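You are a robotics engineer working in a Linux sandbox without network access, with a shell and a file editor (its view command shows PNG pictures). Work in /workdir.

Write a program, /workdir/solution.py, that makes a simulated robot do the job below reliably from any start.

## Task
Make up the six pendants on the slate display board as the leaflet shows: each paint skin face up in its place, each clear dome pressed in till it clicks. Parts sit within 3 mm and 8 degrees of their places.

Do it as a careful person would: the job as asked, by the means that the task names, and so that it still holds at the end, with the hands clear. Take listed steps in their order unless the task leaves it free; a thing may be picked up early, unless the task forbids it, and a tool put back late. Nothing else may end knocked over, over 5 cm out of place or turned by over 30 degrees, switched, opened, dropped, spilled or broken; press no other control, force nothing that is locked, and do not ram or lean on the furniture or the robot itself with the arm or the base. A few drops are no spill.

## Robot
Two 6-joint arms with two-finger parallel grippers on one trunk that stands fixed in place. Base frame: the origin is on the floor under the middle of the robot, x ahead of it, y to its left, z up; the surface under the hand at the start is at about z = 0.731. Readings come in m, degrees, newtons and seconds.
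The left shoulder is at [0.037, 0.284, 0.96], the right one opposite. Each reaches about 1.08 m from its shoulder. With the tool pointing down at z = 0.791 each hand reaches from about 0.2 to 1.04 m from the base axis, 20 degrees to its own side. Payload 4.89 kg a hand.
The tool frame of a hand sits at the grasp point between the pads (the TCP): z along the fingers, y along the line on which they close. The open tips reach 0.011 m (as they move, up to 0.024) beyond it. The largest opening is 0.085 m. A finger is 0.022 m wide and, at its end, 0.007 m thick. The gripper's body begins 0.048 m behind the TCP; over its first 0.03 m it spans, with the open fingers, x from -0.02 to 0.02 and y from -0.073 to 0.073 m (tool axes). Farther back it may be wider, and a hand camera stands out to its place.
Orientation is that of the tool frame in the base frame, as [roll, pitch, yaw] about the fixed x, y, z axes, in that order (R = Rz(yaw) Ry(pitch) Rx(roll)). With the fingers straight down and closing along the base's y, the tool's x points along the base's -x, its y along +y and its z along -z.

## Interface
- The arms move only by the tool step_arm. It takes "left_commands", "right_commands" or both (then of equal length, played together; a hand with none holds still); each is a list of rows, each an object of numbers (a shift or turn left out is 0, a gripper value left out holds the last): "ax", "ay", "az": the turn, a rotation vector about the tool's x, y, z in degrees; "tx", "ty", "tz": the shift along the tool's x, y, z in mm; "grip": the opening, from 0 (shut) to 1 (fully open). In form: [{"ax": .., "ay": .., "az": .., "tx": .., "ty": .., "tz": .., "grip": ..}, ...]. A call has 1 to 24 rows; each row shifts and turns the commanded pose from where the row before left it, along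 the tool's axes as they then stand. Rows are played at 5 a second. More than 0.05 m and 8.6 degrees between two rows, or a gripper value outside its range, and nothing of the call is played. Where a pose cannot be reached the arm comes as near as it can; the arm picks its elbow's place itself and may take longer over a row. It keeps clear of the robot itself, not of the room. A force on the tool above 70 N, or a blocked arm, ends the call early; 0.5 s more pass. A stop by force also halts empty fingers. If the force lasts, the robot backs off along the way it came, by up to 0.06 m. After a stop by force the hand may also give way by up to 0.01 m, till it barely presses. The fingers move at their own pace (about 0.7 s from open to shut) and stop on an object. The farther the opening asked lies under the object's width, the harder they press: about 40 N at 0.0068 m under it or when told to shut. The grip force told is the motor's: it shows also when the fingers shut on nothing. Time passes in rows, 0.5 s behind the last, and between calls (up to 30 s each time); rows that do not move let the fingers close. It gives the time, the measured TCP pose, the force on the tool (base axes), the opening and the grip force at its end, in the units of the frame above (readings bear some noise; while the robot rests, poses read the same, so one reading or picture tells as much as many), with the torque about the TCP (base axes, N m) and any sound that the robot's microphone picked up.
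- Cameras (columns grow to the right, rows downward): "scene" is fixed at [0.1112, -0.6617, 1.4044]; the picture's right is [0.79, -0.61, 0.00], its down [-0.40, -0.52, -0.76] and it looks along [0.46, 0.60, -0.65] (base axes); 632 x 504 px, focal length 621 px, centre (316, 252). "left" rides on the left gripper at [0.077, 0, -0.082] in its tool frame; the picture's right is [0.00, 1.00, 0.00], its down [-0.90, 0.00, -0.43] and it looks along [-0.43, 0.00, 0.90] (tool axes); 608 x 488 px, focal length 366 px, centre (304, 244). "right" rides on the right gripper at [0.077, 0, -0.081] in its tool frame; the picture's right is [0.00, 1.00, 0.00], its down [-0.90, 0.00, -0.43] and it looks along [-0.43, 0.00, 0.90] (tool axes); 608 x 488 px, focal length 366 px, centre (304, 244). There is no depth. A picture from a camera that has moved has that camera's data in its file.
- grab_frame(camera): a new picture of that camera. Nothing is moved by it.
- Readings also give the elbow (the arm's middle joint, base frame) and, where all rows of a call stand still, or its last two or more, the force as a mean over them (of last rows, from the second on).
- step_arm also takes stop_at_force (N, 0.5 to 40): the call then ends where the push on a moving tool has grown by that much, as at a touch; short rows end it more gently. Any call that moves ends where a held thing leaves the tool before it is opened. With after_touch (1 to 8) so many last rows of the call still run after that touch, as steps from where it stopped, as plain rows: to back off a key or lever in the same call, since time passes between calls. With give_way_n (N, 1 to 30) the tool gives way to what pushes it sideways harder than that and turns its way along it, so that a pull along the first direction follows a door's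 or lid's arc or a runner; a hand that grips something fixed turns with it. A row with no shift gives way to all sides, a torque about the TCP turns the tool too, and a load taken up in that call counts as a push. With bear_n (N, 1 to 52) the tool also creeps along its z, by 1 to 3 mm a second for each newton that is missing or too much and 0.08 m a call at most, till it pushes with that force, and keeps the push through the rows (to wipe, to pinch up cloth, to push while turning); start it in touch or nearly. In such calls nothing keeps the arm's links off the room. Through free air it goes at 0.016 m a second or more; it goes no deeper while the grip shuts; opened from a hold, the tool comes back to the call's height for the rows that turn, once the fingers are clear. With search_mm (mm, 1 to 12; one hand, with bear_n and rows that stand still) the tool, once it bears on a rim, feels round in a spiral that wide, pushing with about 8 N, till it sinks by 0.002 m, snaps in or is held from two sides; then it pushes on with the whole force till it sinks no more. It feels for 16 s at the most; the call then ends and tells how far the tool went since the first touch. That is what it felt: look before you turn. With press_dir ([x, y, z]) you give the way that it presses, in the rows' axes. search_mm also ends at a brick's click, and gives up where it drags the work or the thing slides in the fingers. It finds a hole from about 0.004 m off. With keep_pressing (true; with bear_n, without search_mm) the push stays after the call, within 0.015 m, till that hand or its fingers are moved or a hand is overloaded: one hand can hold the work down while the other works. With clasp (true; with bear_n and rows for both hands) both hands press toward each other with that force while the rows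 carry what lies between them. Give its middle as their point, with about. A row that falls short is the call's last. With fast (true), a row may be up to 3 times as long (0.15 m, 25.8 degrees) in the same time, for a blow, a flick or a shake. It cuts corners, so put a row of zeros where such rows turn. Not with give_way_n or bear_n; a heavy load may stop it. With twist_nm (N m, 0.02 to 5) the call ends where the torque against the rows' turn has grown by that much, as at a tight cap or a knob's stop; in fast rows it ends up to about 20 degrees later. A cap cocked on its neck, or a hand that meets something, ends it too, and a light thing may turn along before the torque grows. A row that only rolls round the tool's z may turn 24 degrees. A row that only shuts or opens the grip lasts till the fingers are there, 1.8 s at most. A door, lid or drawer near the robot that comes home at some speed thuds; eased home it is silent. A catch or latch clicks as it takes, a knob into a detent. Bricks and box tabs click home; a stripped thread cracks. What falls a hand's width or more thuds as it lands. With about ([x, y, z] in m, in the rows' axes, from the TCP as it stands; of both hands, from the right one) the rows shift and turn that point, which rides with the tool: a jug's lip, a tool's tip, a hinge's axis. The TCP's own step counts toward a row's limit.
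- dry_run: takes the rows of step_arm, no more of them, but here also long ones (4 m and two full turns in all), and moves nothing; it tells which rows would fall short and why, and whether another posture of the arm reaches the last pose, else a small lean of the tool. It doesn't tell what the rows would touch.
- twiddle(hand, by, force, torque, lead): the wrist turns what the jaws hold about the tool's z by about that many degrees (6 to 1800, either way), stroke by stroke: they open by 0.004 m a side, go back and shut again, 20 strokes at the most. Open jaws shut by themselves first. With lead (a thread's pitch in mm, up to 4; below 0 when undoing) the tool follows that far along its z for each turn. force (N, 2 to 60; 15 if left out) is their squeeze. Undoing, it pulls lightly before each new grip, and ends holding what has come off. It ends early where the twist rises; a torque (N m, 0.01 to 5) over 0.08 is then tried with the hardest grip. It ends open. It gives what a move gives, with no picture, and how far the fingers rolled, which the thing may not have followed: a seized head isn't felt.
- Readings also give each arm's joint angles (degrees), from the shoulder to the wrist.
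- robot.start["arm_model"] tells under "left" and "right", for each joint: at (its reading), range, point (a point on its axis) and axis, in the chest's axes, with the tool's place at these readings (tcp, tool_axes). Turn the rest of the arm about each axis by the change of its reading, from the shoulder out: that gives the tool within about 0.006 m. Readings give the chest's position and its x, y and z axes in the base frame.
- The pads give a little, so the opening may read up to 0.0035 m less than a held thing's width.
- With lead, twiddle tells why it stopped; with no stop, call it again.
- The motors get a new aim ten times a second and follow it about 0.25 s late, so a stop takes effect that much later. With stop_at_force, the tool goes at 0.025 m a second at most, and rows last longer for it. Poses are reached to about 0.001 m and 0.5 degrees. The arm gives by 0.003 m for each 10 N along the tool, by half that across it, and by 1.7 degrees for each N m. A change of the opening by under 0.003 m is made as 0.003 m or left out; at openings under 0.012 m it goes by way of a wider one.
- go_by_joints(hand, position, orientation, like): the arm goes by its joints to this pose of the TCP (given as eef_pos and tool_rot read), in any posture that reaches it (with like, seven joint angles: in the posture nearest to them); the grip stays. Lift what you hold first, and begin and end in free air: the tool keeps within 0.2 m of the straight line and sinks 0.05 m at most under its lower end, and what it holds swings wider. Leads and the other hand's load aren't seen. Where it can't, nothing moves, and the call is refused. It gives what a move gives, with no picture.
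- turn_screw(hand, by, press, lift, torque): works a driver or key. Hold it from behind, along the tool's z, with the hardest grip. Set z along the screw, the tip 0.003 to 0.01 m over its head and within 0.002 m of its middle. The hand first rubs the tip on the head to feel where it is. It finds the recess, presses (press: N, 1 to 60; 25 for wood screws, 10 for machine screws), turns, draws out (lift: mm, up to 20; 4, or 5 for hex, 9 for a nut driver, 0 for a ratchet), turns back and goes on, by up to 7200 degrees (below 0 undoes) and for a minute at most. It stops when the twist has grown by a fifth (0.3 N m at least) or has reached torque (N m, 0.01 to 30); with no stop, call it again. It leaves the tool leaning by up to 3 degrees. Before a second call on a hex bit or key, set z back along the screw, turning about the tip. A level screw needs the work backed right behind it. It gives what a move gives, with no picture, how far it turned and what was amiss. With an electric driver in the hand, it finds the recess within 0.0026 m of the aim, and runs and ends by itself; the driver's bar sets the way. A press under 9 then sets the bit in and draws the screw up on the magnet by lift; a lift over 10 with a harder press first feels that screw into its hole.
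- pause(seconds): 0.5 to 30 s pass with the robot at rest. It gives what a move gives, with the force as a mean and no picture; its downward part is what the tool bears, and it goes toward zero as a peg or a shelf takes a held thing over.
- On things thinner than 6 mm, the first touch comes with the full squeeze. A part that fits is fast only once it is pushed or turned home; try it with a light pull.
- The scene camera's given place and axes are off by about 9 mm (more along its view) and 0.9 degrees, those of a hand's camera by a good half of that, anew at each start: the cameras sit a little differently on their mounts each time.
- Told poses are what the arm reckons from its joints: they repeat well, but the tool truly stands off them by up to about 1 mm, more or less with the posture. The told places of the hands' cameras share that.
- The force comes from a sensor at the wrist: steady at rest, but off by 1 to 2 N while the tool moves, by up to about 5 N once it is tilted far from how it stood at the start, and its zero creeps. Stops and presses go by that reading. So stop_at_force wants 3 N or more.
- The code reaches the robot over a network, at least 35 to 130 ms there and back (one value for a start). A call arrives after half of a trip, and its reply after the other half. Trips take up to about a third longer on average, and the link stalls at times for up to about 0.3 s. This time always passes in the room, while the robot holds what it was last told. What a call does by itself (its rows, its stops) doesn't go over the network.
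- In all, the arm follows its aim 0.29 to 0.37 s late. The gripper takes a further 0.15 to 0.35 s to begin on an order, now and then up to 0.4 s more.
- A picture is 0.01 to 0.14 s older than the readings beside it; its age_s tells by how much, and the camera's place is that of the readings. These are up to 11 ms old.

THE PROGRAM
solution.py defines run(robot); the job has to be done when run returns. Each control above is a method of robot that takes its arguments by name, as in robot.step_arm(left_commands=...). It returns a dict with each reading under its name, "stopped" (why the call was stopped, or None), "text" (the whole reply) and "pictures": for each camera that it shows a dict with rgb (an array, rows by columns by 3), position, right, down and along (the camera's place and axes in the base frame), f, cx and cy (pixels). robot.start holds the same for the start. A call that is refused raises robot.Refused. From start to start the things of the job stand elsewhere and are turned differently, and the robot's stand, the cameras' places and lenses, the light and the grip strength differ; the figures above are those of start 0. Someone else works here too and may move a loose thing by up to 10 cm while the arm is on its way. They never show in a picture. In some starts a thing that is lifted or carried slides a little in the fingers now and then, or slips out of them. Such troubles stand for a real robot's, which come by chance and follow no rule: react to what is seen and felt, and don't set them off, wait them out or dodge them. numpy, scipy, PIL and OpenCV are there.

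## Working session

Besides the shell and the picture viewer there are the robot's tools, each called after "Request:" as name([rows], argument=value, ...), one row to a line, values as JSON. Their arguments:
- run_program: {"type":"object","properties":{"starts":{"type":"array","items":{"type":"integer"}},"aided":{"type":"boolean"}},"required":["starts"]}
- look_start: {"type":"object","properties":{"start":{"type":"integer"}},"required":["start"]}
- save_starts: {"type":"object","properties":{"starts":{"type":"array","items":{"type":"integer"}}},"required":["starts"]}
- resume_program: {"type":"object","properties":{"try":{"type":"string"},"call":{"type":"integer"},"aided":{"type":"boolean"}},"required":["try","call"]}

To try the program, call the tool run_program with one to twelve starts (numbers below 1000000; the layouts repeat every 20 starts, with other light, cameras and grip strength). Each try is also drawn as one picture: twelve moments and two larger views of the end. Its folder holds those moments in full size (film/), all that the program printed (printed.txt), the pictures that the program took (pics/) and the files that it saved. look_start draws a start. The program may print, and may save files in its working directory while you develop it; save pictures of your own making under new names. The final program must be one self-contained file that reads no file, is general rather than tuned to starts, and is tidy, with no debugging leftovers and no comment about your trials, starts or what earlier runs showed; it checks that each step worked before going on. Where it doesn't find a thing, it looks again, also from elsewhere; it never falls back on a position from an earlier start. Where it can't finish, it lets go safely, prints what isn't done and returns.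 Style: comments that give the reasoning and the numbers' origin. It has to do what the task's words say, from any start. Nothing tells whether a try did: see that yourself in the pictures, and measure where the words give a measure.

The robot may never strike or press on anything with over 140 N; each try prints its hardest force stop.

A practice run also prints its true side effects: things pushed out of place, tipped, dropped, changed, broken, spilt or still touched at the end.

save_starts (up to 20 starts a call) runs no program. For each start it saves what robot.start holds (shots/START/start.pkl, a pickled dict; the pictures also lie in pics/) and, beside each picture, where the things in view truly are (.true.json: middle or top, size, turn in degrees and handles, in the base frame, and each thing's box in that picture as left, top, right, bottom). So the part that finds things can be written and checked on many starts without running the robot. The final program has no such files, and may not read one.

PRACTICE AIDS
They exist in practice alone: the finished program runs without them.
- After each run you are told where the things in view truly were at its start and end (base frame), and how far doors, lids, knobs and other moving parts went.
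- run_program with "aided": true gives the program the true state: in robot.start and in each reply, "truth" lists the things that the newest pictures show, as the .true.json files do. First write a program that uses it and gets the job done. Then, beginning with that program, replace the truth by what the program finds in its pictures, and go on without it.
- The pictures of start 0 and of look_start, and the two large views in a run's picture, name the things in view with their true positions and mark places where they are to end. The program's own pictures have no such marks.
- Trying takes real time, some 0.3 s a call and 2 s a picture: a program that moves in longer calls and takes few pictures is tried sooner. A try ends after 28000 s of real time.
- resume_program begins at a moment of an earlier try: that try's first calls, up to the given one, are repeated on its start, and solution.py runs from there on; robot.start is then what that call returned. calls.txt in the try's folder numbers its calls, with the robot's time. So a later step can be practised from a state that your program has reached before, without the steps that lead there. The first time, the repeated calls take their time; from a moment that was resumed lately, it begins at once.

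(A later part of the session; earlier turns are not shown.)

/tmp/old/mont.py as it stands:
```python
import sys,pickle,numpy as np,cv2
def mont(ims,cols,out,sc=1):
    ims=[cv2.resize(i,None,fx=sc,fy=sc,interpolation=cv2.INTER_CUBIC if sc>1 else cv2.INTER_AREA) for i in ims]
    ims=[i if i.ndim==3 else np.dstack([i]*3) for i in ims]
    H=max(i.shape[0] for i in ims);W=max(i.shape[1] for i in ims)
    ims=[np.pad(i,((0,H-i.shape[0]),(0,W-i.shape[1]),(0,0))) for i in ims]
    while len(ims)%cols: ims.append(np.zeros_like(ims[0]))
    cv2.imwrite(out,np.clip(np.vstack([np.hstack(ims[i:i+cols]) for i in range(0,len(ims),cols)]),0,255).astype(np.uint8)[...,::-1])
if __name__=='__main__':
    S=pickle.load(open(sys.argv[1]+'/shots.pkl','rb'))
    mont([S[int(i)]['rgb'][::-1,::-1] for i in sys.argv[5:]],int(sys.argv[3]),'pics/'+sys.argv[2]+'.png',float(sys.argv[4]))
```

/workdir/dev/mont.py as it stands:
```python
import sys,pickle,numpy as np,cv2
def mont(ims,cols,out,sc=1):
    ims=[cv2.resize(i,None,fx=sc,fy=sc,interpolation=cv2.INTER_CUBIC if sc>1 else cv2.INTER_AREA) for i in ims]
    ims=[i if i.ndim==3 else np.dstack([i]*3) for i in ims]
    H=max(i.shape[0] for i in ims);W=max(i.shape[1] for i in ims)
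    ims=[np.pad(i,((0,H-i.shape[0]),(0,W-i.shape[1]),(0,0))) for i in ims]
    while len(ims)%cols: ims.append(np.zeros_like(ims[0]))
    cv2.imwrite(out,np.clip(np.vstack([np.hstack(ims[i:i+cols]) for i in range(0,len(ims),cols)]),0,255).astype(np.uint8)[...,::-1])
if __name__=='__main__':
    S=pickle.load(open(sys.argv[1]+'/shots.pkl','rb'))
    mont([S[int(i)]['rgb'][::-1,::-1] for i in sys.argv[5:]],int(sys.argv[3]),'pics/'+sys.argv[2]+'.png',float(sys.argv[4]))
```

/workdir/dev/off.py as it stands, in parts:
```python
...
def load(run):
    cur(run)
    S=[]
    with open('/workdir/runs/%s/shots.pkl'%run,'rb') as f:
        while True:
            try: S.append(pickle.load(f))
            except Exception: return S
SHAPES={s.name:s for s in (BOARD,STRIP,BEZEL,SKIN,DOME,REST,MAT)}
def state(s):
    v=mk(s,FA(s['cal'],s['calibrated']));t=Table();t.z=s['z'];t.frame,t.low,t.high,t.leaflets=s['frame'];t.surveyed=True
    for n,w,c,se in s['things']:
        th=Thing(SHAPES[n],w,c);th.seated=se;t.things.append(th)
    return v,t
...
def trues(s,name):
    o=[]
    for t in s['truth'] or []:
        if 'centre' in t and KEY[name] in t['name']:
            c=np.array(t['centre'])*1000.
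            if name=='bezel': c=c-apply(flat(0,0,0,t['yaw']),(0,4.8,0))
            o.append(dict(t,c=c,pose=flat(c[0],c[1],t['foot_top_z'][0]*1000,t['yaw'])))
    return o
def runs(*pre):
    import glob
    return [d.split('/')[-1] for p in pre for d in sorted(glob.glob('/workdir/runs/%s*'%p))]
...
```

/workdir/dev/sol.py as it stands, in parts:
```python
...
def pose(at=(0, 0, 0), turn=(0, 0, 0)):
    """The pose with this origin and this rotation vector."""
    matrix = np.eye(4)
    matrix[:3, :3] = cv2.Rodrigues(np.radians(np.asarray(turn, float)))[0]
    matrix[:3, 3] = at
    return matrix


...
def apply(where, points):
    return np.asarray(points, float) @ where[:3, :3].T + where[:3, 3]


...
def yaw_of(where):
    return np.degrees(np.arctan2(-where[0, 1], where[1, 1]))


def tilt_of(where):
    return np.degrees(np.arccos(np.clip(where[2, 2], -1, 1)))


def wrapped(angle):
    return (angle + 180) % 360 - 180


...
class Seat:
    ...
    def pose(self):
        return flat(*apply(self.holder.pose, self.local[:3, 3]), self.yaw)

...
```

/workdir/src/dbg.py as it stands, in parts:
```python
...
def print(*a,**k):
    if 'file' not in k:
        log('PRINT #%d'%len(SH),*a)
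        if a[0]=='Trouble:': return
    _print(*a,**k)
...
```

```bash
cd /workdir/dev; awk '($1>350 && $1<391)' ../runs/038_start286/log.txt | cut -c1-170; python - <<'E'
from off import *
S=load('038_start286')
for i in range(51,56):
    v,t=state(S[i]);c=apply(v.tool,(0,0,28))
    print(i,S[i]['why'][-20:],yaw_of(v.tool),[(x['c'],x['yaw'],x['tilt']) for x in trues(S[i],'bezel') if norm(x['c'][:2]-c[:2])<70])
E
```

```text
 354.9 lower touch False tips 28.5 foot 22.8
 362.5 locate_holder #49 (839.5 232.3 739.1 y-105.1 t0.2) 0.83 TRUE d(-0.5 0.3) foot740 y-104 t0
 362.5 sits True #50 [ 0.46 -0.65 -0.82 -0.09 -0.23 -0.22] 0.00 TRUE d(-0.5 -0.1) foot750 y-105 t0
 362.5 find === bezel of the green pendant try 1 #51 (677.3 481.0 726.5 y51.0 t0.1)
 368.5 examine #52 (676.5 481.8 726.6 y49.9 t0.0) level True TRUE d(-0.2 -0.2) foot727 y51 t0
 368.5 pick left cost 1.6 open 54 tool (676.5 481.8 754.5 y139.9 t180.0) -> (820.5 177.4 777.5 y-15.0 t180.0)
 379.6 lower touch False tips 7.6
 384.1 picked #54 (677.4 482.1 726.6 y50.1 t0.2) 0.75 (677.9 482.8 726.5 y49.9 t0.2) 0.73 TRUE d(1.2 -0.1) foot727 y50 t0
 390.1 hold #55 w39.7 at [ 0.08 -0.76 28.19] d [-0.02 -0.    0.44] rot [-0.14  0.46 -0.08] sc 0.63 0.63
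 390.1 locate_holder #55 (840.0 231.6 739.6 y-105.0 t0.3) 0.90 TRUE d(0.0 -0.4) foot740 y-104 t0
51 e/measure/look_twice 140.81052230340535 [(array([676.73, 481.98, 732.  ]), 51.0, 0)]
52 e/measure/look_twice 140.92554460003885 [(array([676.73, 481.98, 732.  ]), 51.0, 0)]
53 run/fill/pick/pick 140.00000000000003 [(array([676.73, 481.98, 732.  ]), 51.0, 0)]
54 run/fill/pick/pick 140.00000000000003 [(array([676.68, 482.91, 732.  ]), 50.0, 0)]
55 insert/ch/check_hold -14.899127345564162 [(array([852.24, 170.58, 788.  ]), -97.0, 1), (array([835.36, 233.24, 755.  ]), -105.0, 0)]
```

```bash
cd /workdir/dev; cat > t90.py <<'E'
from off import *
C=[]
for r in runs('018','031','035','038'):
    S=load(r)
    for i,s in enumerate(S):
        if 'check_hold' in s['why'] and s['held'] and s['held'][0]!='dome':
            tool=pose(s['tcp'][0]*1000);tool[:3,:3]=s['tcp'][1];w=tool@s['held'][1];n=s['held'][0]
            T=[x for x in trues(s,n) if norm(x['c']-apply(w,SHAPES[n].middle))<14]
            if T and tilt_of(w)<5:
                e=wrapped(T[0]['yaw']-yaw_of(w));d=(T[0]['c']-apply(w,SHAPES[n].middle))@tool[:3,:3]
                C.append((r,i,n,e,s if n=='bezel' else None))
                if abs(e)>2.5 or norm(d)>2.2 or T[0]['tilt']>2: print(r,i,n,'%.1f'%e,d,T[0]['tilt'])
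print(len(C));pickle.dump([c for c in C if c[2]=='bezel'],open('holds.pkl','wb'))
E
python t90.py
```

```text
018_start205 68 bezel -6.3 [-0.07 -0.47  0.27] 1
018_start205 69 bezel -9.3 [ 0.09 -0.16  0.7 ] 0
018_start205 156 bezel 4.8 [-0.42 -0.72  0.61] 0
018_start205 157 bezel 4.8 [-0.21 -0.59  0.43] 0
018_start205 164 bezel -2.3 [-0.73 -1.05  3.85] 1
018_start205 198 bezel -7.4 [-0.52 -0.41  0.41] 0
018_start205 199 bezel -7.4 [-0.39 -0.33  0.  ] 0
018_start206 138 bezel -2.9 [-0.25 -0.03  2.24] 2
018_start210 63 bezel -2.4 [-1.23 -0.55  1.88] 1
018_start211 52 bezel 5.5 [-0.22  1.25 -0.39] 1
018_start211 61 bezel 6.1 [-0.83 -0.52  0.1 ] 1
018_start211 115 skin -10.9 [ 1.03  0.26 -0.68] 0
018_start212 34 strip -0.5 [-0.14 -0.    3.72] 0
031_start260 41 bezel 1.9 [-0.78  0.    2.66] 1
031_start260 68 bezel 6.9 [-0.45  0.13 -0.12] 1
031_start260 78 bezel -0.6 [ 0.64  0.49 -2.46] 1
031_start262 100 skin 7.1 [ 0.03 -0.24 -0.73] 1
031_start275 41 bezel -2.0 [-1.24  1.34  3.37] 2
031_start275 82 bezel -1.9 [-0.46 -1.21  2.96] 3
031_start279 73 bezel -2.0 [0.23 1.01 3.52] 1
035_start296 152 skin -4.2 [-0.19 -0.48  0.23] 1
035_start296 157 skin -5.4 [ 0.22  0.14 -0.4 ] 0
035_start301 69 bezel 4.2 [ 0.23 -1.16  0.12] 1
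035_start318 48 bezel 9.5 [-0.51  0.56  2.97] 3
038_start286 55 bezel 8.0 [-0.2   1.38  0.54] 1
038_start286 91 bezel -2.9 [-0.06  0.35  2.63] 1
038_start286 119 skin -9.1 [-0.06  0.82  0.13] 1
736
```

```bash
cd /workdir; wc -l solution.py src/*.py; ls runs | tail -5; cat dev/build.sh; cat dev/chk.py
```

```text
  2074 solution.py
    88 src/dbg.py
    25 src/dbg_survey.py
   229 src/p1.py
   301 src/p2.py
   504 src/p3.py
   347 src/p4.py
   693 src/p5.py
     8 src/x_blind.py
    23 src/x_drop.py
    16 src/x_dry.py
    26 src/x_edge.py
    21 src/x_flip.py
    23 src/x_lean.py
    15 src/x_pairs.py
     7 src/x_probe.py
     4 src/x_spin.py
  4404 total
038_start335
038_start337
038_start339
038_start346
038_start350
#!/bin/bash
# usage: build.sh [extra files...]
cd /workdir; cat src/p[0-9].py > dev/sol.py; cat dev/sol.py "$@" > solution.py
# summary of logs: clicks, troubles, last line
import glob,sys,collections,re
for d in sorted(glob.glob('/workdir/runs/%s*'%sys.argv[1])):
    L=open(d+'/log.txt').read()
    T=collections.Counter(re.findall(r'Trouble: (?:the )?(.{0,32})',L))
    print(d[-12:],'snaps',L.count('read snap'),'gather',L.count('GATHERED'),'laid',L.count('LAID'),'drag',L.count('DRAGGED'),dict(T))
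```

```bash
cd /workdir; cat src/p5.py | sed -n 1,520p
```

```text
# ------------------------------------------------------------------- the job

# How far above its foot the tips hold a part: a little more than it sinks into its seat.
# Skin and dome have too low a side for that; they are let go in the bezel's mouth.
BITE = {STRIP: 6.5, BEZEL: 5.5, SKIN: 0.3, DOME: 3.2}
# How far under its width the grip is asked to close: 7 gives the full force.
SQUEEZE = {STRIP: 7, BEZEL: 7, SKIN: 4, DOME: 7}


def grasp(shape, yaw, lean, along=0, higher=0):
    """A tool pose in the part's frame. A leaning hand holds with the lower corner of its pads."""
    inset = 10 * np.sqrt(abs(lean) / 45)
    height = BITE[shape] + higher + (10 - inset) * np.sin(np.radians(abs(lean)))
    return (flat(along, 0, height, yaw) @ DOWN @ pose(turn=(0, lean, 0))
            @ pose((np.sign(lean) * inset, 0, -tip_of(shape.width))))


class Seat:
    """A place that the leaflet shows a part in."""

    def __init__(self, name, shape, parent, local, colour=None):
        self.name, self.shape, self.colour = name, shape, colour
        self.parent, self.local = parent, local
        self.part, self.tries = None, 0

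    @property
    def holder(self):
        return self.parent.part

    @property
    def yaw(self):
        return self.parent.yaw if self.parent else yaw_of(self.part.pose)

    @property
    def pose(self):
        return flat(*apply(self.holder.pose, self.local[:3, 3]), self.yaw)

    @property
    def depth(self):
        return self.holder.shape.height - self.local[2, 3]

    def choices(self):
        """The poses that fill it; only a dome may be turned at will."""
        yaws = range(0, 360, 30) if self.shape is DOME else [0]
        return [self.pose @ flat(0, 0, 0, yaw) for yaw in yaws]


def plain_ways(part):
    """The ways to hold a part: tool poses at the part and relative to its place, and costs."""
    shape = part.shape
    options = np.array(list(itertools.product(
        range(0, 360, 15 if shape.round else 180), (0, 8, -8, 16, -16, 28, -28, 40),
        (0,) if shape.round else (0, 25, -25, 50, -50),
        (0,) if part.level else (0.3 - BITE[shape], 0, 1.8))))
    grasps = np.array([grasp(shape, *option) for option in options])
    _, lean, along, higher = options.T
    return part.pose @ grasps, grasps, abs(lean) + 0.3 * abs(along) + 4 * higher


def turning_ways(part):
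    """The like for an overturned part. The hand grips it across a level diameter and swings
    from one lean to another; tilted by less than 70, a part that is let go falls on its foot.
    At the table the camera limits the lean to -50, and the wrist to 65."""
    shape, (x, y, _) = part.shape, part.pose[:3, 2]
    base = flat(*part.middle - shape.middle, np.degrees(np.arctan2(y, x)))
    # If leaning has failed where the part fell, that is first taken elsewhere.
    leans, ways = (0,) if len(part.failures) > 1 else (0, 25, -25, 45, -50, 65), []
    for yaw, first, second in itertools.product(range(0, 360, 15), leans, leans):
        pick, release = base @ grasp(shape, yaw, first), grasp(shape, 0, second)
        in_hand = inv(pick) @ part.pose
        loop = apply(part.pose, (0, 27, 2)) - part.middle
        pinched = shape is BEZEL and abs(loop @ pick[:3, 1]) > 15 and loop[2] > -8
        if abs(in_hand[1, 2]) < 0.1 and not pinched:
            left = tilt_of(release @ in_hand)
            if left < 67 or first == second == 0:  # the latter only brings it into the open
                ways.append((pick, raised(release, -shape.bottom(release @ in_hand)),
                             0.3 * (abs(first) + abs(second)) + left))
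    return [np.array(column) for column in zip(*ways)]


class Transfer:
    """The best way for one arm to take a part to one of some places, and what it costs."""

    def __init__(self, arm, part, places):
        shape, table = part.shape, arm.table
        self.arm, self.part = arm, part
        picks, releases, cost = part.overturned and turning_ways(part) or plain_ways(part)
        # The outsides of the fingers, opened by 3 mm a side, and of the gripper's body,
        # at the grip and on the way down to it.
        half, tip = shape.width / 2 + 3, tip_of(shape.width)
        outside = [(x, side * (half + y), tip - z) for side in (-1, 1) for x in (-11, -4, 4, 11)
                   for y, z in ((0, 0), (7, 0), (14, 10), (16, 25), (25, 42))]
        outside += itertools.product((-22, 22), range(-72, 73, 18), (-35, -48, -62))
        fingers = np.hstack([carried(picks, outside) + (0, 0, rise) for rise in (0.8, 10)])
        gaps = np.where(fingers[..., 2].min(axis=1) > table.z, 12.0, 0)
        for thing in table.neighbours(part):
            # A finger that stays above a thing is not in its way, however near.
            over = fingers[..., 2] > apply(thing.pose, thing.shape.hull)[:, 2].max()
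            gaps = np.minimum(gaps, np.where(over, 12, thing.distance(fingers)).min(axis=1))
        turns, failures = arm.posture(picks)[3], part.failures.count(arm)
        cost += (self.cramp(picks) + np.where(gaps < 0.5, np.inf, 1.5 * (12 - gaps))
                 + 100 * abs(picks[:, 2, 1]) + 0.02 * abs(turns - arm.posture(arm.aim[None])[3])
                 # After each failure, the hand tries from another side.
                 + min(3, failures) * (5 + 5 * np.cos(np.radians(2 * turns + 137 * failures))))
        costs = [cost + self.cramp(tools) + 0.01 * abs(arm.posture(tools)[3] - turns)
                 for tools in np.array(places)[:, None] @ releases]
        self.choice, best = np.unravel_index(np.argmin(costs), np.shape(costs))
        self.cost, self.grasp = np.min(costs), inv(part.pose) @ picks[best]
        self.place = places[self.choice] @ releases[best] @ inv(self.grasp)
        self.opening = shape.width + 6 + np.clip(gaps[best] - 2, 0, 8)

    def cramp(self, tools):
        """A cost for working at these poses: none with ample room, endless without any."""
        arm, table = self.arm, self.arm.table
        room = np.minimum(*(arm.room(raised(tools, rise), alone=True) for rise in (0, 50)))
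        # A leaning hand comes low, but nothing stands higher than the pendants, at 46 mm.
        centres = carried(tools, arm.BODY[:, :3])
        low = centres[..., 2] - arm.BODY[:, 3] < table.z + 46
        gaps = np.full(low.shape, np.inf)
        gaps[low] = np.min([thing.distance(centres[low]) for thing in table.things
                            if thing is not self.part], axis=0)
        blocked = (room < 2) | (gaps < arm.BODY[:, 3]).any(axis=1)
        return np.where(blocked, np.inf, 0.4 * np.maximum(0, 30 - room))


class Job:
    """The leaflet's steps, and the skills that they take."""

    TRIES = 16  # rounds for one seat before it is given up

    def __init__(self, robot):
        self.robot, self.table = robot, Table()
        self.arm, other = Arm(robot, "left", self.table), Arm(robot, "right", self.table)
        self.arm.other, other.other = other, self.arm
        self.board = Seat("board", BOARD, None, None)
        strips = [Seat(f"{row} strip", STRIP, self.board, recess)
                  for row, recess in zip(("upper", "lower"), RECESSES)]
        bezels, skins, domes = [], [], []
        for strip, colours in zip(strips, COLOURS):
            for pocket, colour in zip(POCKETS, colours):
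                bezels.append(Seat(f"bezel of the {colour} pendant", BEZEL, strip, pocket))
                skins.append(Seat(f"{colour} skin", SKIN, bezels[-1], SKIN_SEAT, colour))
                domes.append(Seat(f"dome of the {colour} pendant", DOME, bezels[-1], DOME_SEAT))
        self.seats = strips + bezels + skins + domes
        self.part = None  # the one being worked on
        self.first_hold = None  # its pose in the tool when the fingers closed
        self.missed = None  # where a part was last looked for
        self.patterns = {}  # each skin's marbling, the right way up

    # -- getting to know the table

    def survey(self):
        """Look round from above the start, where there is room, then find the board."""
        table, views = self.table, []
        for arm in (self.arm, self.arm.other):
            arm.travel(flat(arm.aim[0, 3] - 60, arm.aim[1, 3], table.z + 410) @ DOWN, OPEN)
            home = arm.aim[:3, 3]
            for yaw, lean in ((0, 25), (0, -20), (arm.side * 80, 0), (0, 0)):
                path = between(arm.aim, flat(*home, yaw) @ DOWN @ pose(turn=(0, lean, 0)))
                if arm.room(path).min() >= min(0, arm.room([arm.aim])[0] - 3):
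                    arm.follow(path + path[-1:])
                views.append(arm.picture())
            arm.gains = white_balance(views[-4:])
        for view in views:
            view.develop()
        self.map(views)
        further = self.sweep(self.arm.aim[:3, 3], 800, 470)
        while not any(apart(board.pose, leaflet) < LEAFLET_WIDTH
                      for board in table.all(BOARD) for leaflet in table.leaflets):
            views.append(next(further, None))
            if views[-1] is None:
                raise Trouble("the board and its leaflet were not found")
            self.map(views[-1:])
        self.board.part = table.all(BOARD)[0]
        table.surveyed, table.z = True, self.board.part.pose[2, 3]
        for arm in (self.arm.other, self.arm):  # now, while the board is bare
            self.attempt(self.use, arm)
        # With the true height and camera, the same pictures give a better map.
        table.seen[:] = table.green[:] = False
        for thing in table.things:
            thing.sighting = np.inf
        self.map(views)
        for view in views:
            table.spot_round(view)
        table.find_clutter()
        self.attempt(self.look, self.board.part.middle, 300)
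        # Board and rest look the same both ways round; "up" is the way toward the leaflet.
        for thing in table.all(BOARD) + table.all(REST):
            backward = thing.pose[:3, 1] @ table.frame[:3, 0] < 0
            thing.pose = flat(*thing.pose[:2, 3], table.z, yaw_of(thing.pose) + 180 * backward)

    def map(self, views):
        for view in views:
            self.table.chart(view)
            self.table.spot_large(view)
        self.table.find_leaflets()

    def switch_to(self, arm):
        arm.other.park()
        self.arm = arm

    def use(self, arm):
        """Let this arm work, after calibrating it on the best thing that it can get round."""
        self.switch_to(arm)
        for attempt in range(6):
            if arm.calibrated:
                return
            anchors = [thing for thing in self.table.things if thing.shape in (BOARD, STRIP, REST)
                       and not any(seat.part and seat.holder is thing for seat in self.seats)]
            # The hand gets round all that lies 400 to 800 mm from the shoulder.
            anchors.sort(key=lambda thing: max(200, abs(apart(thing.pose, pose(arm.base)) - 600)))
            anchor = anchors[attempt // 2 % len(anchors)]
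            if not self.attempt(arm.calibrate, anchor):
                self.attempt(self.look, anchor.middle, 350)
            elif not arm.other.calibrated:
                self.table.z = anchor.pose[2, 3]  # at first, all these stand on the top
        if not arm.calibrated:
            raise Trouble(f"the {arm.name} camera could not be calibrated")

    def look(self, point, distance):
        view = self.arm.look_at(point, distance)
        if view is None:
            raise Trouble("the hand cannot get a view of the place")
        self.table.spot(view)

    def tour(self, centre, radius, distance):
        """Points that cover the table round a centre if seen from this distance, working
        outward. For each, an arm that can see it takes over."""
        points = [point for point in self.table.lattice(0.6 * distance, 0.25 * distance)
                  if norm((point - centre)[:2]) < radius] or [centre]
        for arm in (self.arm, self.arm.other):
            pending, points = points, []
            while pending:
                pending.sort(key=lambda at: norm((at - centre)[:2]) + apart(pose(at), arm.aim))
                point = pending.pop(0)
                if len(arm.viewpoints(point, distance, 0, alone=True)):
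                    self.switch_to(arm)
                    yield point
                else:
                    points.append(point)

    def sweep(self, centre, radius, distance):
        return filter(None, (self.arm.look_at(point, distance)
                             for point in self.tour(centre, radius, distance)))

    def hunt(self, seat):
        """Search for a part, a look at a time: round the place where one went missing, then
        everywhere, then near that place for one that has fallen on edge, then from closer up."""
        for radius, distance in ((0, 320), (260, 300), (750, 380), (250, 250), (750, 240)):
            for point in self.tour(self.missed, radius, distance):
                if radius == 250:
                    part = Thing(seat.shape, pose(point), seat.colour)
                    part.level, part.spread = False, 80
                    yield self.attempt(self.measure, part)
                else:
                    yield self.attempt(self.look, point, distance)

    def find(self, seat):
        """A loose part for a seat: the nearest that is known, else one searched for."""
        for _ in itertools.chain([None], self.hunt(seat)):
            parts = [part for part in self.table.all(seat.shape)
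                     if not part.seated and part.colour == seat.colour]
            if parts:
                # One that has fallen comes first, as it may be in the way.
                return min(parts, key=lambda part: (len(part.failures) // 3, part.level,
                                                    apart(part.pose, seat.pose)))
        seat.tries += self.TRIES // 2
        raise Trouble("no such part was found")

    # -- taking a part

    def direct(self, part, seat):
        """The better arm's transfer of a part into a seat; changing arms costs a little."""
        return min((Transfer(arm, part, seat.choices()) for arm in (self.arm, self.arm.other)),
                   key=lambda transfer: (transfer.cost + 8 * (transfer.arm is not self.arm),
                                         norm(part.middle - transfer.arm.base)))

    def plan(self, part, seat):
        """The transfer to make next, if any, and whether it ends in the seat. If no arm can do
        that in one grip, or the part does not lie on its foot, it first goes to a free spot."""
        transfer = self.direct(part, seat)
        if part.level and not part.overturned and transfer.cost < 55:
            return transfer, True
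        front = self.board.part.middle - 120 * self.table.frame[:3, 0]
        spots = self.table.free_spots(part)
        openness = np.minimum(self.table.bareness(spots, part), 130) * 4 * part.overturned
        detour = norm(spots - front, axis=1) + 0.7 * norm(spots - part.middle, axis=1)
        spots = spots[np.argsort(detour - openness)]
        makeshift = None
        for spot, arm in itertools.product(spots[:150:3], (self.arm, self.arm.other)):
            transfer = Transfer(arm, part, [flat(*spot, yaw) for yaw in range(0, 360, 30)])
            there = Thing(part.shape, flat(*spot, yaw_of(transfer.place)))
            if (transfer.cost < np.inf and apart(there.pose, part.pose) > 60
                    and self.direct(there, seat).cost < 30):
                if tilt_of(transfer.place) < 70:
                    return transfer, False
                makeshift = makeshift or transfer
        return makeshift, False

    def stand_over(self, *stance):
        """Bring an upright hand over a point, changing arms if need be; returns that arm."""
        if len(self.arm.stands(*stance)) == 0 < len(self.arm.other.stands(*stance)):
            self.use(self.arm.other)
        self.arm.stand_over(*stance)
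        return self.arm

    def drag(self, part):
        """Draw a part that the fingers cannot get round into the open, under their shut tips."""
        hull = apply(part.pose, part.shape.hull)
        hindrances = [thing for thing in self.table.neighbours(part)
                      if thing.top > hull[:, 2].min() + 2]
        if any(thing.shape is BEZEL and thing.distance(hull).max() < 1.5 for thing in hindrances):
            raise Trouble("the part lies deep in a bezel, where the fingers cannot move it")

        def freedom(yaw):
            way = hull + np.outer((10, 20, 30), flat(0, 0, 0, yaw)[:3, 1])[:, None]
            inward = apply(inv(self.table.frame), way)[..., 0] - self.table.low[0] - 30
            gaps = [thing.beside(way) for thing in hindrances] + [self.table.room(way) - 80, inward]
            return np.minimum(np.min(gaps, axis=2), 30).sum() + 3 * np.min(gaps)

        yaw = max(range(0, 360, 15), key=freedom)
        arm = self.stand_over((*part.middle[:2], hull[:, 2].max()), (yaw, yaw + 180), 0)
        if not arm.lower(8 + np.ptp(hull[:, 2])):
            self.table.forget(part)
            raise Trouble("the part is not felt where it is seen")
        shift = pose(30 * flat(0, 0, 0, yaw)[:3, 1])
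        arm.play([arm.aim] * 3 + between(arm.aim, shift @ arm.aim, stride=3), bear_n=TOUCH)
        part.pose, part.spread = shift @ part.pose, 45
        arm.rise(CARRY)

    def measure(self, part, yaw=None):
        """Look at a part from several sides, and list it only if it is there. Returns the views."""
        distance = part.spread + (170 if part.shape.round else 270)
        views = self.arm.look_twice(part.middle, distance, 40, yaw)
        if part.shape.round and not part.level:
            views += filter(None, [self.arm.look_across(part.middle, distance, views)])
        self.table.forget(part)
        if self.table.locate(views, part):
            self.table.things.append(part)
        return views

    def examine(self, transfer):
        """Measure the part that is to be taken, and take note of what lies round it."""
        part, table = transfer.part, self.table
        self.missed = part.middle
        views = self.measure(part, yaw_of(part.pose @ transfer.grasp))
        if part not in table.things:
            self.look(self.missed, 330)
            raise Trouble("the part is no longer where it was seen")
        table.spot(views[0], large=not (part.shape.round and part.level), keep=part)
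        if part.shape is SKIN:
            self.orient(part, least_glare(views, part.pose))

    def orient(self, skin, view):
        """Give a skin's pose the turn of its marbling. On the rest, that stands as in the
        leaflet; anywhere else, it is compared with how it looked there."""
        rests = self.table.all(REST)
        posted = skin.level and abs(skin.pose[2, 3] - self.table.z - POST.height) < 0.1
        if posted or skin.colour not in self.patterns:
            yaw = yaw_of(rests[0].pose) if rests else yaw_of(self.table.frame) - 90
            skin.pose = skin.pose @ flat(0, 0, 0, yaw - yaw_of(skin.pose))
            self.patterns[skin.colour] = patterns_of(view, [skin.pose])
        else:
            shifts = itertools.product(np.linspace(-2, 2, 9), repeat=2)  # its middle may be off
            spectra = patterns_of(view, [skin.pose @ flat(x, y, 0) for x, y in shifts])
            likeness = np.fft.irfft((spectra * self.patterns[skin.colour].conj()).sum(axis=1), 360)
            skin.pose = skin.pose @ flat(0, 0, 0, np.argmax(likeness.max(axis=0)))

    def pick(self, transfer):
        arm, part, shape = self.arm, transfer.part, transfer.part.shape
        goal = part.pose @ transfer.grasp
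        tips = apply(goal, [(x, 0, tip_of(shape.width)) for x in (-10, 10)])
        above = apply(part.pose, shape.hull)[:, 2].max() - tips[:, 2].min() + 6
        arm.travel(raised(goal, above + 32), OPEN)
        arm.grip(transfer.opening)
        arm.arrive(raised(goal, above), 2)
        if not part.overturned:  # from so steep a lean the camera would add nothing
            where, score = fit([arm.picture()], shape.edges, part.pose, LYING, 6)
            if score < 0.33:
                part.spread = 45
                raise Trouble("the part is not under the fingers")
            part.pose, goal = where, where @ transfer.grasp
        if apart(goal, arm.pose) > 0.8:
            arm.arrive(raised(goal, above), 0.7)
        arm.lower(above, 3)
        if arm.pose[2, 3] - goal[2, 3] > 2:
            raise Trouble("the fingers met something on the way down")
        arm.grip(shape.width - SQUEEZE[shape])
        arm.held, arm.in_hand = part, inv(arm.pose) @ part.pose
        if not arm.holding():
            arm.let_go()
            raise Trouble("the fingers did not close on the part")
        arm.in_hand[1, 3] -= apply(arm.in_hand, shape.middle)[1]  # the pads have centred it
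        if not part.overturned:
            where, score = fit([arm.picture()], shape.edges, arm.pose @ arm.in_hand,
                               np.array([2, 1, 0.1, 0.2, 0.2, 3]), 3)
            if score > CHANCE:
                arm.in_hand = inv(arm.pose) @ where
        self.first_hold = arm.in_hand
        arm.rise(CARRY + 15 * part.overturned)

    def check_hold(self):
        """Measure how the part sits in the fingers, where its weight may have drawn it down.
        Returns the view with the part masked, for measuring what is below."""
        arm, part, view = self.arm, self.arm.held, self.arm.picture()
        leeway = np.array([0.3, 0.3, 2, 1, 1, 0.5] if part.shape.round else [1, 0.5, 2, 1, 6, 0.5])
        where, score = max((fit([view], part.shape.edges, raised(arm.pose @ self.first_hold, -drop),
                                leeway, 0) for drop in (0, 1.5, 3, 4.5, 6)), key=SCORE)
        if score > CHANCE:
            arm.in_hand = inv(arm.pose) @ where
            arm.in_hand[2, 3] = max(arm.in_hand[2, 3], self.first_hold[2, 3])
        part.pose = arm.pose @ arm.in_hand
        return view.without([part])

    # -- putting it down

    def carry(self, place, aside=0):
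        """Bring the held part over a place, or so far beside it toward the camera's side."""
        arm, shape = self.arm, self.arm.held.shape
        for share in (1, 0.5, 0):
            goal = place @ inv(arm.in_hand)
            goal[:2, 3] += share * aside * unit(goal[:2, 0])
            goal[2, 3] += self.table.z + CARRY - BITE[shape] - shape.bottom(place)
            if arm.room([goal])[0] > 0:
                break
        arm.travel(goal)
        arm.follow([goal])

    def lay_down(self, place):
        """Set the held part on the bare table."""
        arm, part = self.arm, self.arm.held
        self.carry(place)
        self.check_hold()
        self.carry(place)
        height = (place @ inv(arm.in_hand))[2, 3]
        arm.lower(arm.aim[2, 3] - height + 2, 3)
        if arm.pose[2, 3] > height + 11:  # more than a loop that points down can make
            self.table.avoid(place[:3, 3])
            raise Trouble("something lies on the spot")
        arm.let_go()
        part.pose = flat(*place[:2, 3], self.table.z, yaw_of(place))
        part.level = tilt_of(place) < 5
        part.spread = Thing.SPREAD + min(40, int(tilt_of(place) / 2))  # tilted, it may tumble
        arm.rise(CARRY)

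    def locate_holder(self, seat, views):
        """Measure what the seat is part of; says whether it is where it should be."""
        holder = seat.holder
        edges, others = holder.shape.edges, []
        if holder.shape is BEZEL:
            edges = BEZEL.outline  # the rest is hidden by pocket and skin
        else:
            others = [other.part for other in self.seats if other.part and other.holder is holder]
        views = [view.without(others) for view in views]
        where, score = max((fit(views, edges, holder.pose, LYING, slide) for slide in (0, 7)),
                           key=SCORE)
        if score > 0.5:
            yaw = seat.yaw if holder.shape is BEZEL else yaw_of(where)
            holder.pose = flat(*where[:2, 3], holder.pose[2, 3], yaw)
        return score > 0.5

    def insert(self, seat, choice):
        """Lower the held part into its seat and let go."""
        arm, shape = self.arm, seat.shape
        # From a little aside, the camera sees past a round part, or to the end of a recess.
        self.carry(seat.choices()[choice], -32 if shape.round else 45)
        if not self.locate_holder(seat, [self.check_hold()]):
            raise Trouble(f"the {seat.holder.shape.name} is not where it was")
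        self.carry(seat.choices()[choice])
        depth = min(seat.depth, BITE[shape])  # by then the part or the fingers have come down

        def probe(shift):
            """Lower the part so far off the seat's middle; returns how deep it gets."""
            goal = seat.choices()[choice] @ inv(arm.in_hand) @ pose((*shift, 0))
            arm.arrive(raised(goal, seat.depth + 8))
            arm.lower(8 + depth + 1.5)
            sunk = seat.holder.top - (arm.pose @ arm.in_hand)[2, 3]
            if sunk < -5:
                raise Trouble("something lies on the seat")
            return sunk

        # Recesses and pockets have 0.6 mm of play, so probes 1 mm apart cannot all miss.
        # A bezel's flared mouth needs none, and they would only shake the skin in it round.
        depths, flared = {}, seat.holder.shape is BEZEL
        for shift in ((0, 0), (1, 0), (-1, 0), (0, 1), (0, -1), (2, 0), (-2, 0)):
            depths[shift] = probe(shift)
            # A part that has slid down unseen seems to stop short, but less so in its seat.
            if flared or depths[shift] - min(0, *depths.values()) > depth - 1.4:
                break
        else:
            probe(max(depths, key=lambda shift: depths[shift] - 0.5 * norm(shift)))
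        arm.let_go()
        arm.rise(CARRY)

    def sits(self, seat, part):
        """Look whether a part is in its seat, well within 3 mm and 8 degrees."""
        views = self.arm.look_twice(seat.pose[:3, 3], 190 if part.shape.round else 290, 35)
        if not self.table.locate(views, part):
            return False
        cover = [] if part.shape is SKIN else [part]  # a skin lies under the bezel's rim
        self.locate_holder(seat, [view.without(cover) for view in views])
        error = offset(seat.pose @ pose(part.shape.middle), part.pose @ pose(part.shape.middle))
        if part.shape is SKIN:
            self.orient(part, least_glare(views, part.pose))
            error[3:] = 0  # the shiny wall blurs its tilt, but so low down it must lie flat
        low = error[2] < (1.8 if part.shape.round else 3)  # on the rim it would be 4 or more
        return low and norm(error[:2]) < 1.8 and norm(error[3:]) < 6

    def gather(self, seat):
        """Push a skin or dome that hangs on the rim into the mouth: the fingers close on
        the bezel's axis just above the rim, from two directions."""
        narrow, wide = seat.shape.width + 0.6, 62
        point = apply(seat.holder.pose, (0, 0, BEZEL.height + 0.8 + tip_of(narrow) - tip_of(wide)))
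        for yaw in (seat.yaw + 45, seat.yaw - 45):
            arm = self.stand_over(point, (yaw, yaw + 180), wide)
            if not arm.lower(10, 2):
                arm.grip(narrow)
                arm.grip(narrow + 10)
```

```bash
cd /workdir; cat src/p5.py | sed -n 520,700p
```

```text
                arm.grip(narrow + 10)
            arm.rise(CARRY)

    def straighten(self, seat, skin):
        """If a skin has spun in falling into its bezel, turn it back under the shut fingertips."""
        for _ in range(4):
            turn = wrapped(yaw_of(skin.pose) - seat.yaw)
            if abs(turn) < 4:  # half of what is allowed
                return
            face = apply(seat.pose, (0, 0, SKIN.height))
            arm = self.stand_over(face, yaw_of(self.arm.aim) + np.arange(0, 360, 30), 0)
            if arm.lower(15):
                path = between(arm.aim, arm.aim @ flat(0, 0, 0, turn))  # the tool's z points down
                free = np.minimum.accumulate(arm.room(path)) > 0
                path = [arm.aim] * 3 + path[:free.sum()]
                arm.play(path + path[-1:] * 2, bear_n=2 * TOUCH)
            arm.rise(CARRY)
            if not self.sits(seat, skin):
                return

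    def press(self, seat):
        """Press a dome home with the shut fingertips; says whether it clicked."""
        home = apply(seat.pose, (0, 0, DOME.height))
        arm = self.stand_over(home, yaw_of(self.arm.aim) + np.arange(0, 360, 30), 0)
        # In the mouth a dome stands 1.5 mm proud; on the rim it would be 4.7.
        if arm.lower(12) and arm.pose[2, 3] - tip_of(0) - home[2] < 3.2:
            for force in (14, 26, 38, 52):  # push fits take up to 45 N
                if force > 14 and "snap" in arm.heard:
                    break
                arm.play([arm.aim] * 6, bear_n=force)
            # The arm has yielded by about 0.5 mm for each newton, which is taken back first.
            arm.play(between(arm.aim, raised(arm.aim, 36), stride=12) + [raised(arm.aim, 36)])
        arm.rise(CARRY)
        return "snap" in arm.heard + arm.other.heard

    def accept(self, seat, part):
        """Note that a part sits in its seat."""
        x, y = (part.pose if seat.shape in (STRIP, BEZEL) else seat.pose)[:2, 3]
        part.pose = flat(x, y, seat.pose[2, 3], yaw_of(part.pose))
        seat.part, part.seated, part.level = part, True, True
        self.arm.heard = self.arm.other.heard = ""
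        for thing in self.table.all(part.shape):
            if apart(thing.pose, part.pose) <= 12:
                self.table.forget(thing)
        self.table.things.insert(0, part)

    def secure(self, seat, part):
        """Make a part that has come down on its seat sit in it; says whether it does."""
        for second in (False, True) if seat.holder.shape is BEZEL else (False,):
            if second:
                self.gather(seat)
            if self.press(seat) if seat.shape is DOME else self.sits(seat, part):
                if seat.shape is SKIN and not self.attempt(self.straighten, seat, part):
                    self.arm.rise(CARRY)
                self.accept(seat, part)
                return True
        return False

    # -- the loop

    def fill(self, seat):
        """One round for a seat: fetch a part and put it in, or at least nearer."""
        part = self.part = self.find(seat)
        transfer = self.direct(part, seat)
        for _ in range(3):
            self.use(transfer.arm)
            self.examine(transfer)
            if apart(part.pose, seat.pose) < 12 and self.secure(seat, part):
                return
            transfer, final = self.plan(part, seat)
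            if transfer is None:
                self.drag(part)
                return
            if transfer.arm is self.arm:
                break
        self.use(transfer.arm)
        self.pick(transfer)
        if not final:
            self.lay_down(transfer.place)
            part.failures.clear()
            return
        self.insert(seat, transfer.choice)
        if not self.secure(seat, part):
            part.level = False
            raise Trouble("the part does not sit in its seat")

    def empty_hand(self):
        """Lay the held part on the nearest free spot; failing that, on whatever is below."""
        arm, part = self.arm, self.arm.held
        for _ in range(3):
            held = arm.pose @ arm.in_hand
            places = [pose(spot - (*held[:2, 3], part.shape.bottom(held))) @ held
                      for spot in self.table.free_spots(part)]
            places = [place for place in places if arm.room([place @ inv(arm.in_hand)])[0] > 20]
            if arm.held and places:
                self.attempt(self.lay_down, min(places, key=lambda place: apart(place, arm.pose)))
                arm.rise(CARRY)
        if arm.held:
            arm.lower(CARRY + 20, 3)
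            arm.let_go()
            part.level, part.spread = False, 45
            arm.rise(CARRY)

    def recover(self, seat):
        """After trouble, empty the hand safely and take a fresh look at the work."""
        arm, part = self.arm, self.part
        arm.rise(CARRY)
        if arm.held:
            self.empty_hand()
            self.look(self.board.part.middle, 350)
            self.follow_board()
            empty = not any(other.part for other in self.seats if other.parent is seat.parent)
            if empty and seat.parent.parent and not self.sits(seat.parent, seat.holder):
                seat.holder.seated, seat.holder.spread, seat.parent.part = False, 80, None
        elif part and part.spread > 45 and apart(part.pose, seat.pose) < 25:
            self.secure(seat, part)  # it may have fallen right into its seat
        # A dome that has fallen into the mouth cannot be seen there, only felt.
        if seat.shape is DOME and not seat.part and self.press(seat):
            self.accept(seat, Thing(DOME, seat.pose))

    def follow_board(self):
        """What sits on the board goes along if that is moved."""
        for seat in self.seats:
            if seat.part and apart(seat.part.pose, seat.pose) > 3:
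                seat.part.pose = seat.pose

    def next_seat(self):
        """The first open seat in the leaflet's order that has all its parts under it."""
        for index, seat in enumerate(self.seats):
            under = [seat.parent] + [other for other in self.seats[:index]
                                     if other.shape is SKIN and other.parent is seat.parent]
            if not seat.part and seat.tries < self.TRIES and all(other.part for other in under):
                return seat
        return None

    def review(self):
        """A last look at the whole: each pendant must still be within 3 mm of its place."""
        views = self.arm.look_twice(self.board.part.middle, 290, 25)
        self.locate_holder(self.seats[0], views)
        for seat in self.seats:
            if seat.part and seat.shape is BEZEL:
                place = self.board.part.pose @ seat.parent.local @ seat.local
                where, score = fit(views, BEZEL.outline, place, LYING)
                if score < CHANCE or apart(where, place) > 3:
                    seat.part = None

    def attempt(self, step, *arguments):
        """Run a step; says whether it went through. A picture with nothing usable in it can
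        leave the numerics without data, which also only calls for another look."""
        try:
            step(*arguments)
        except (Trouble, self.robot.Refused, cv2.error, ValueError) as trouble:
            print("Trouble:", trouble)
            return False
        return True

    def work(self):
        if any(self.attempt(self.survey) for _ in range(2)):
            self.missed = self.board.part.pose[:3, 3]
            while seat := self.next_seat():
                seat.tries, self.part = seat.tries + 1, None
                if not self.attempt(self.fill, seat):
                    if self.part:
                        self.part.failures.append(self.arm)
                    any(self.attempt(self.recover, seat) for _ in range(3))
                self.follow_board()
            self.attempt(self.review)
        self.attempt(self.arm.rise, 150)
        missing = [seat.name for seat in self.seats if not seat.part]
        print("Not done: " + ", ".join(missing) if missing else "All six pendants are made up.")


def run(robot):
    Job(robot).work()
```

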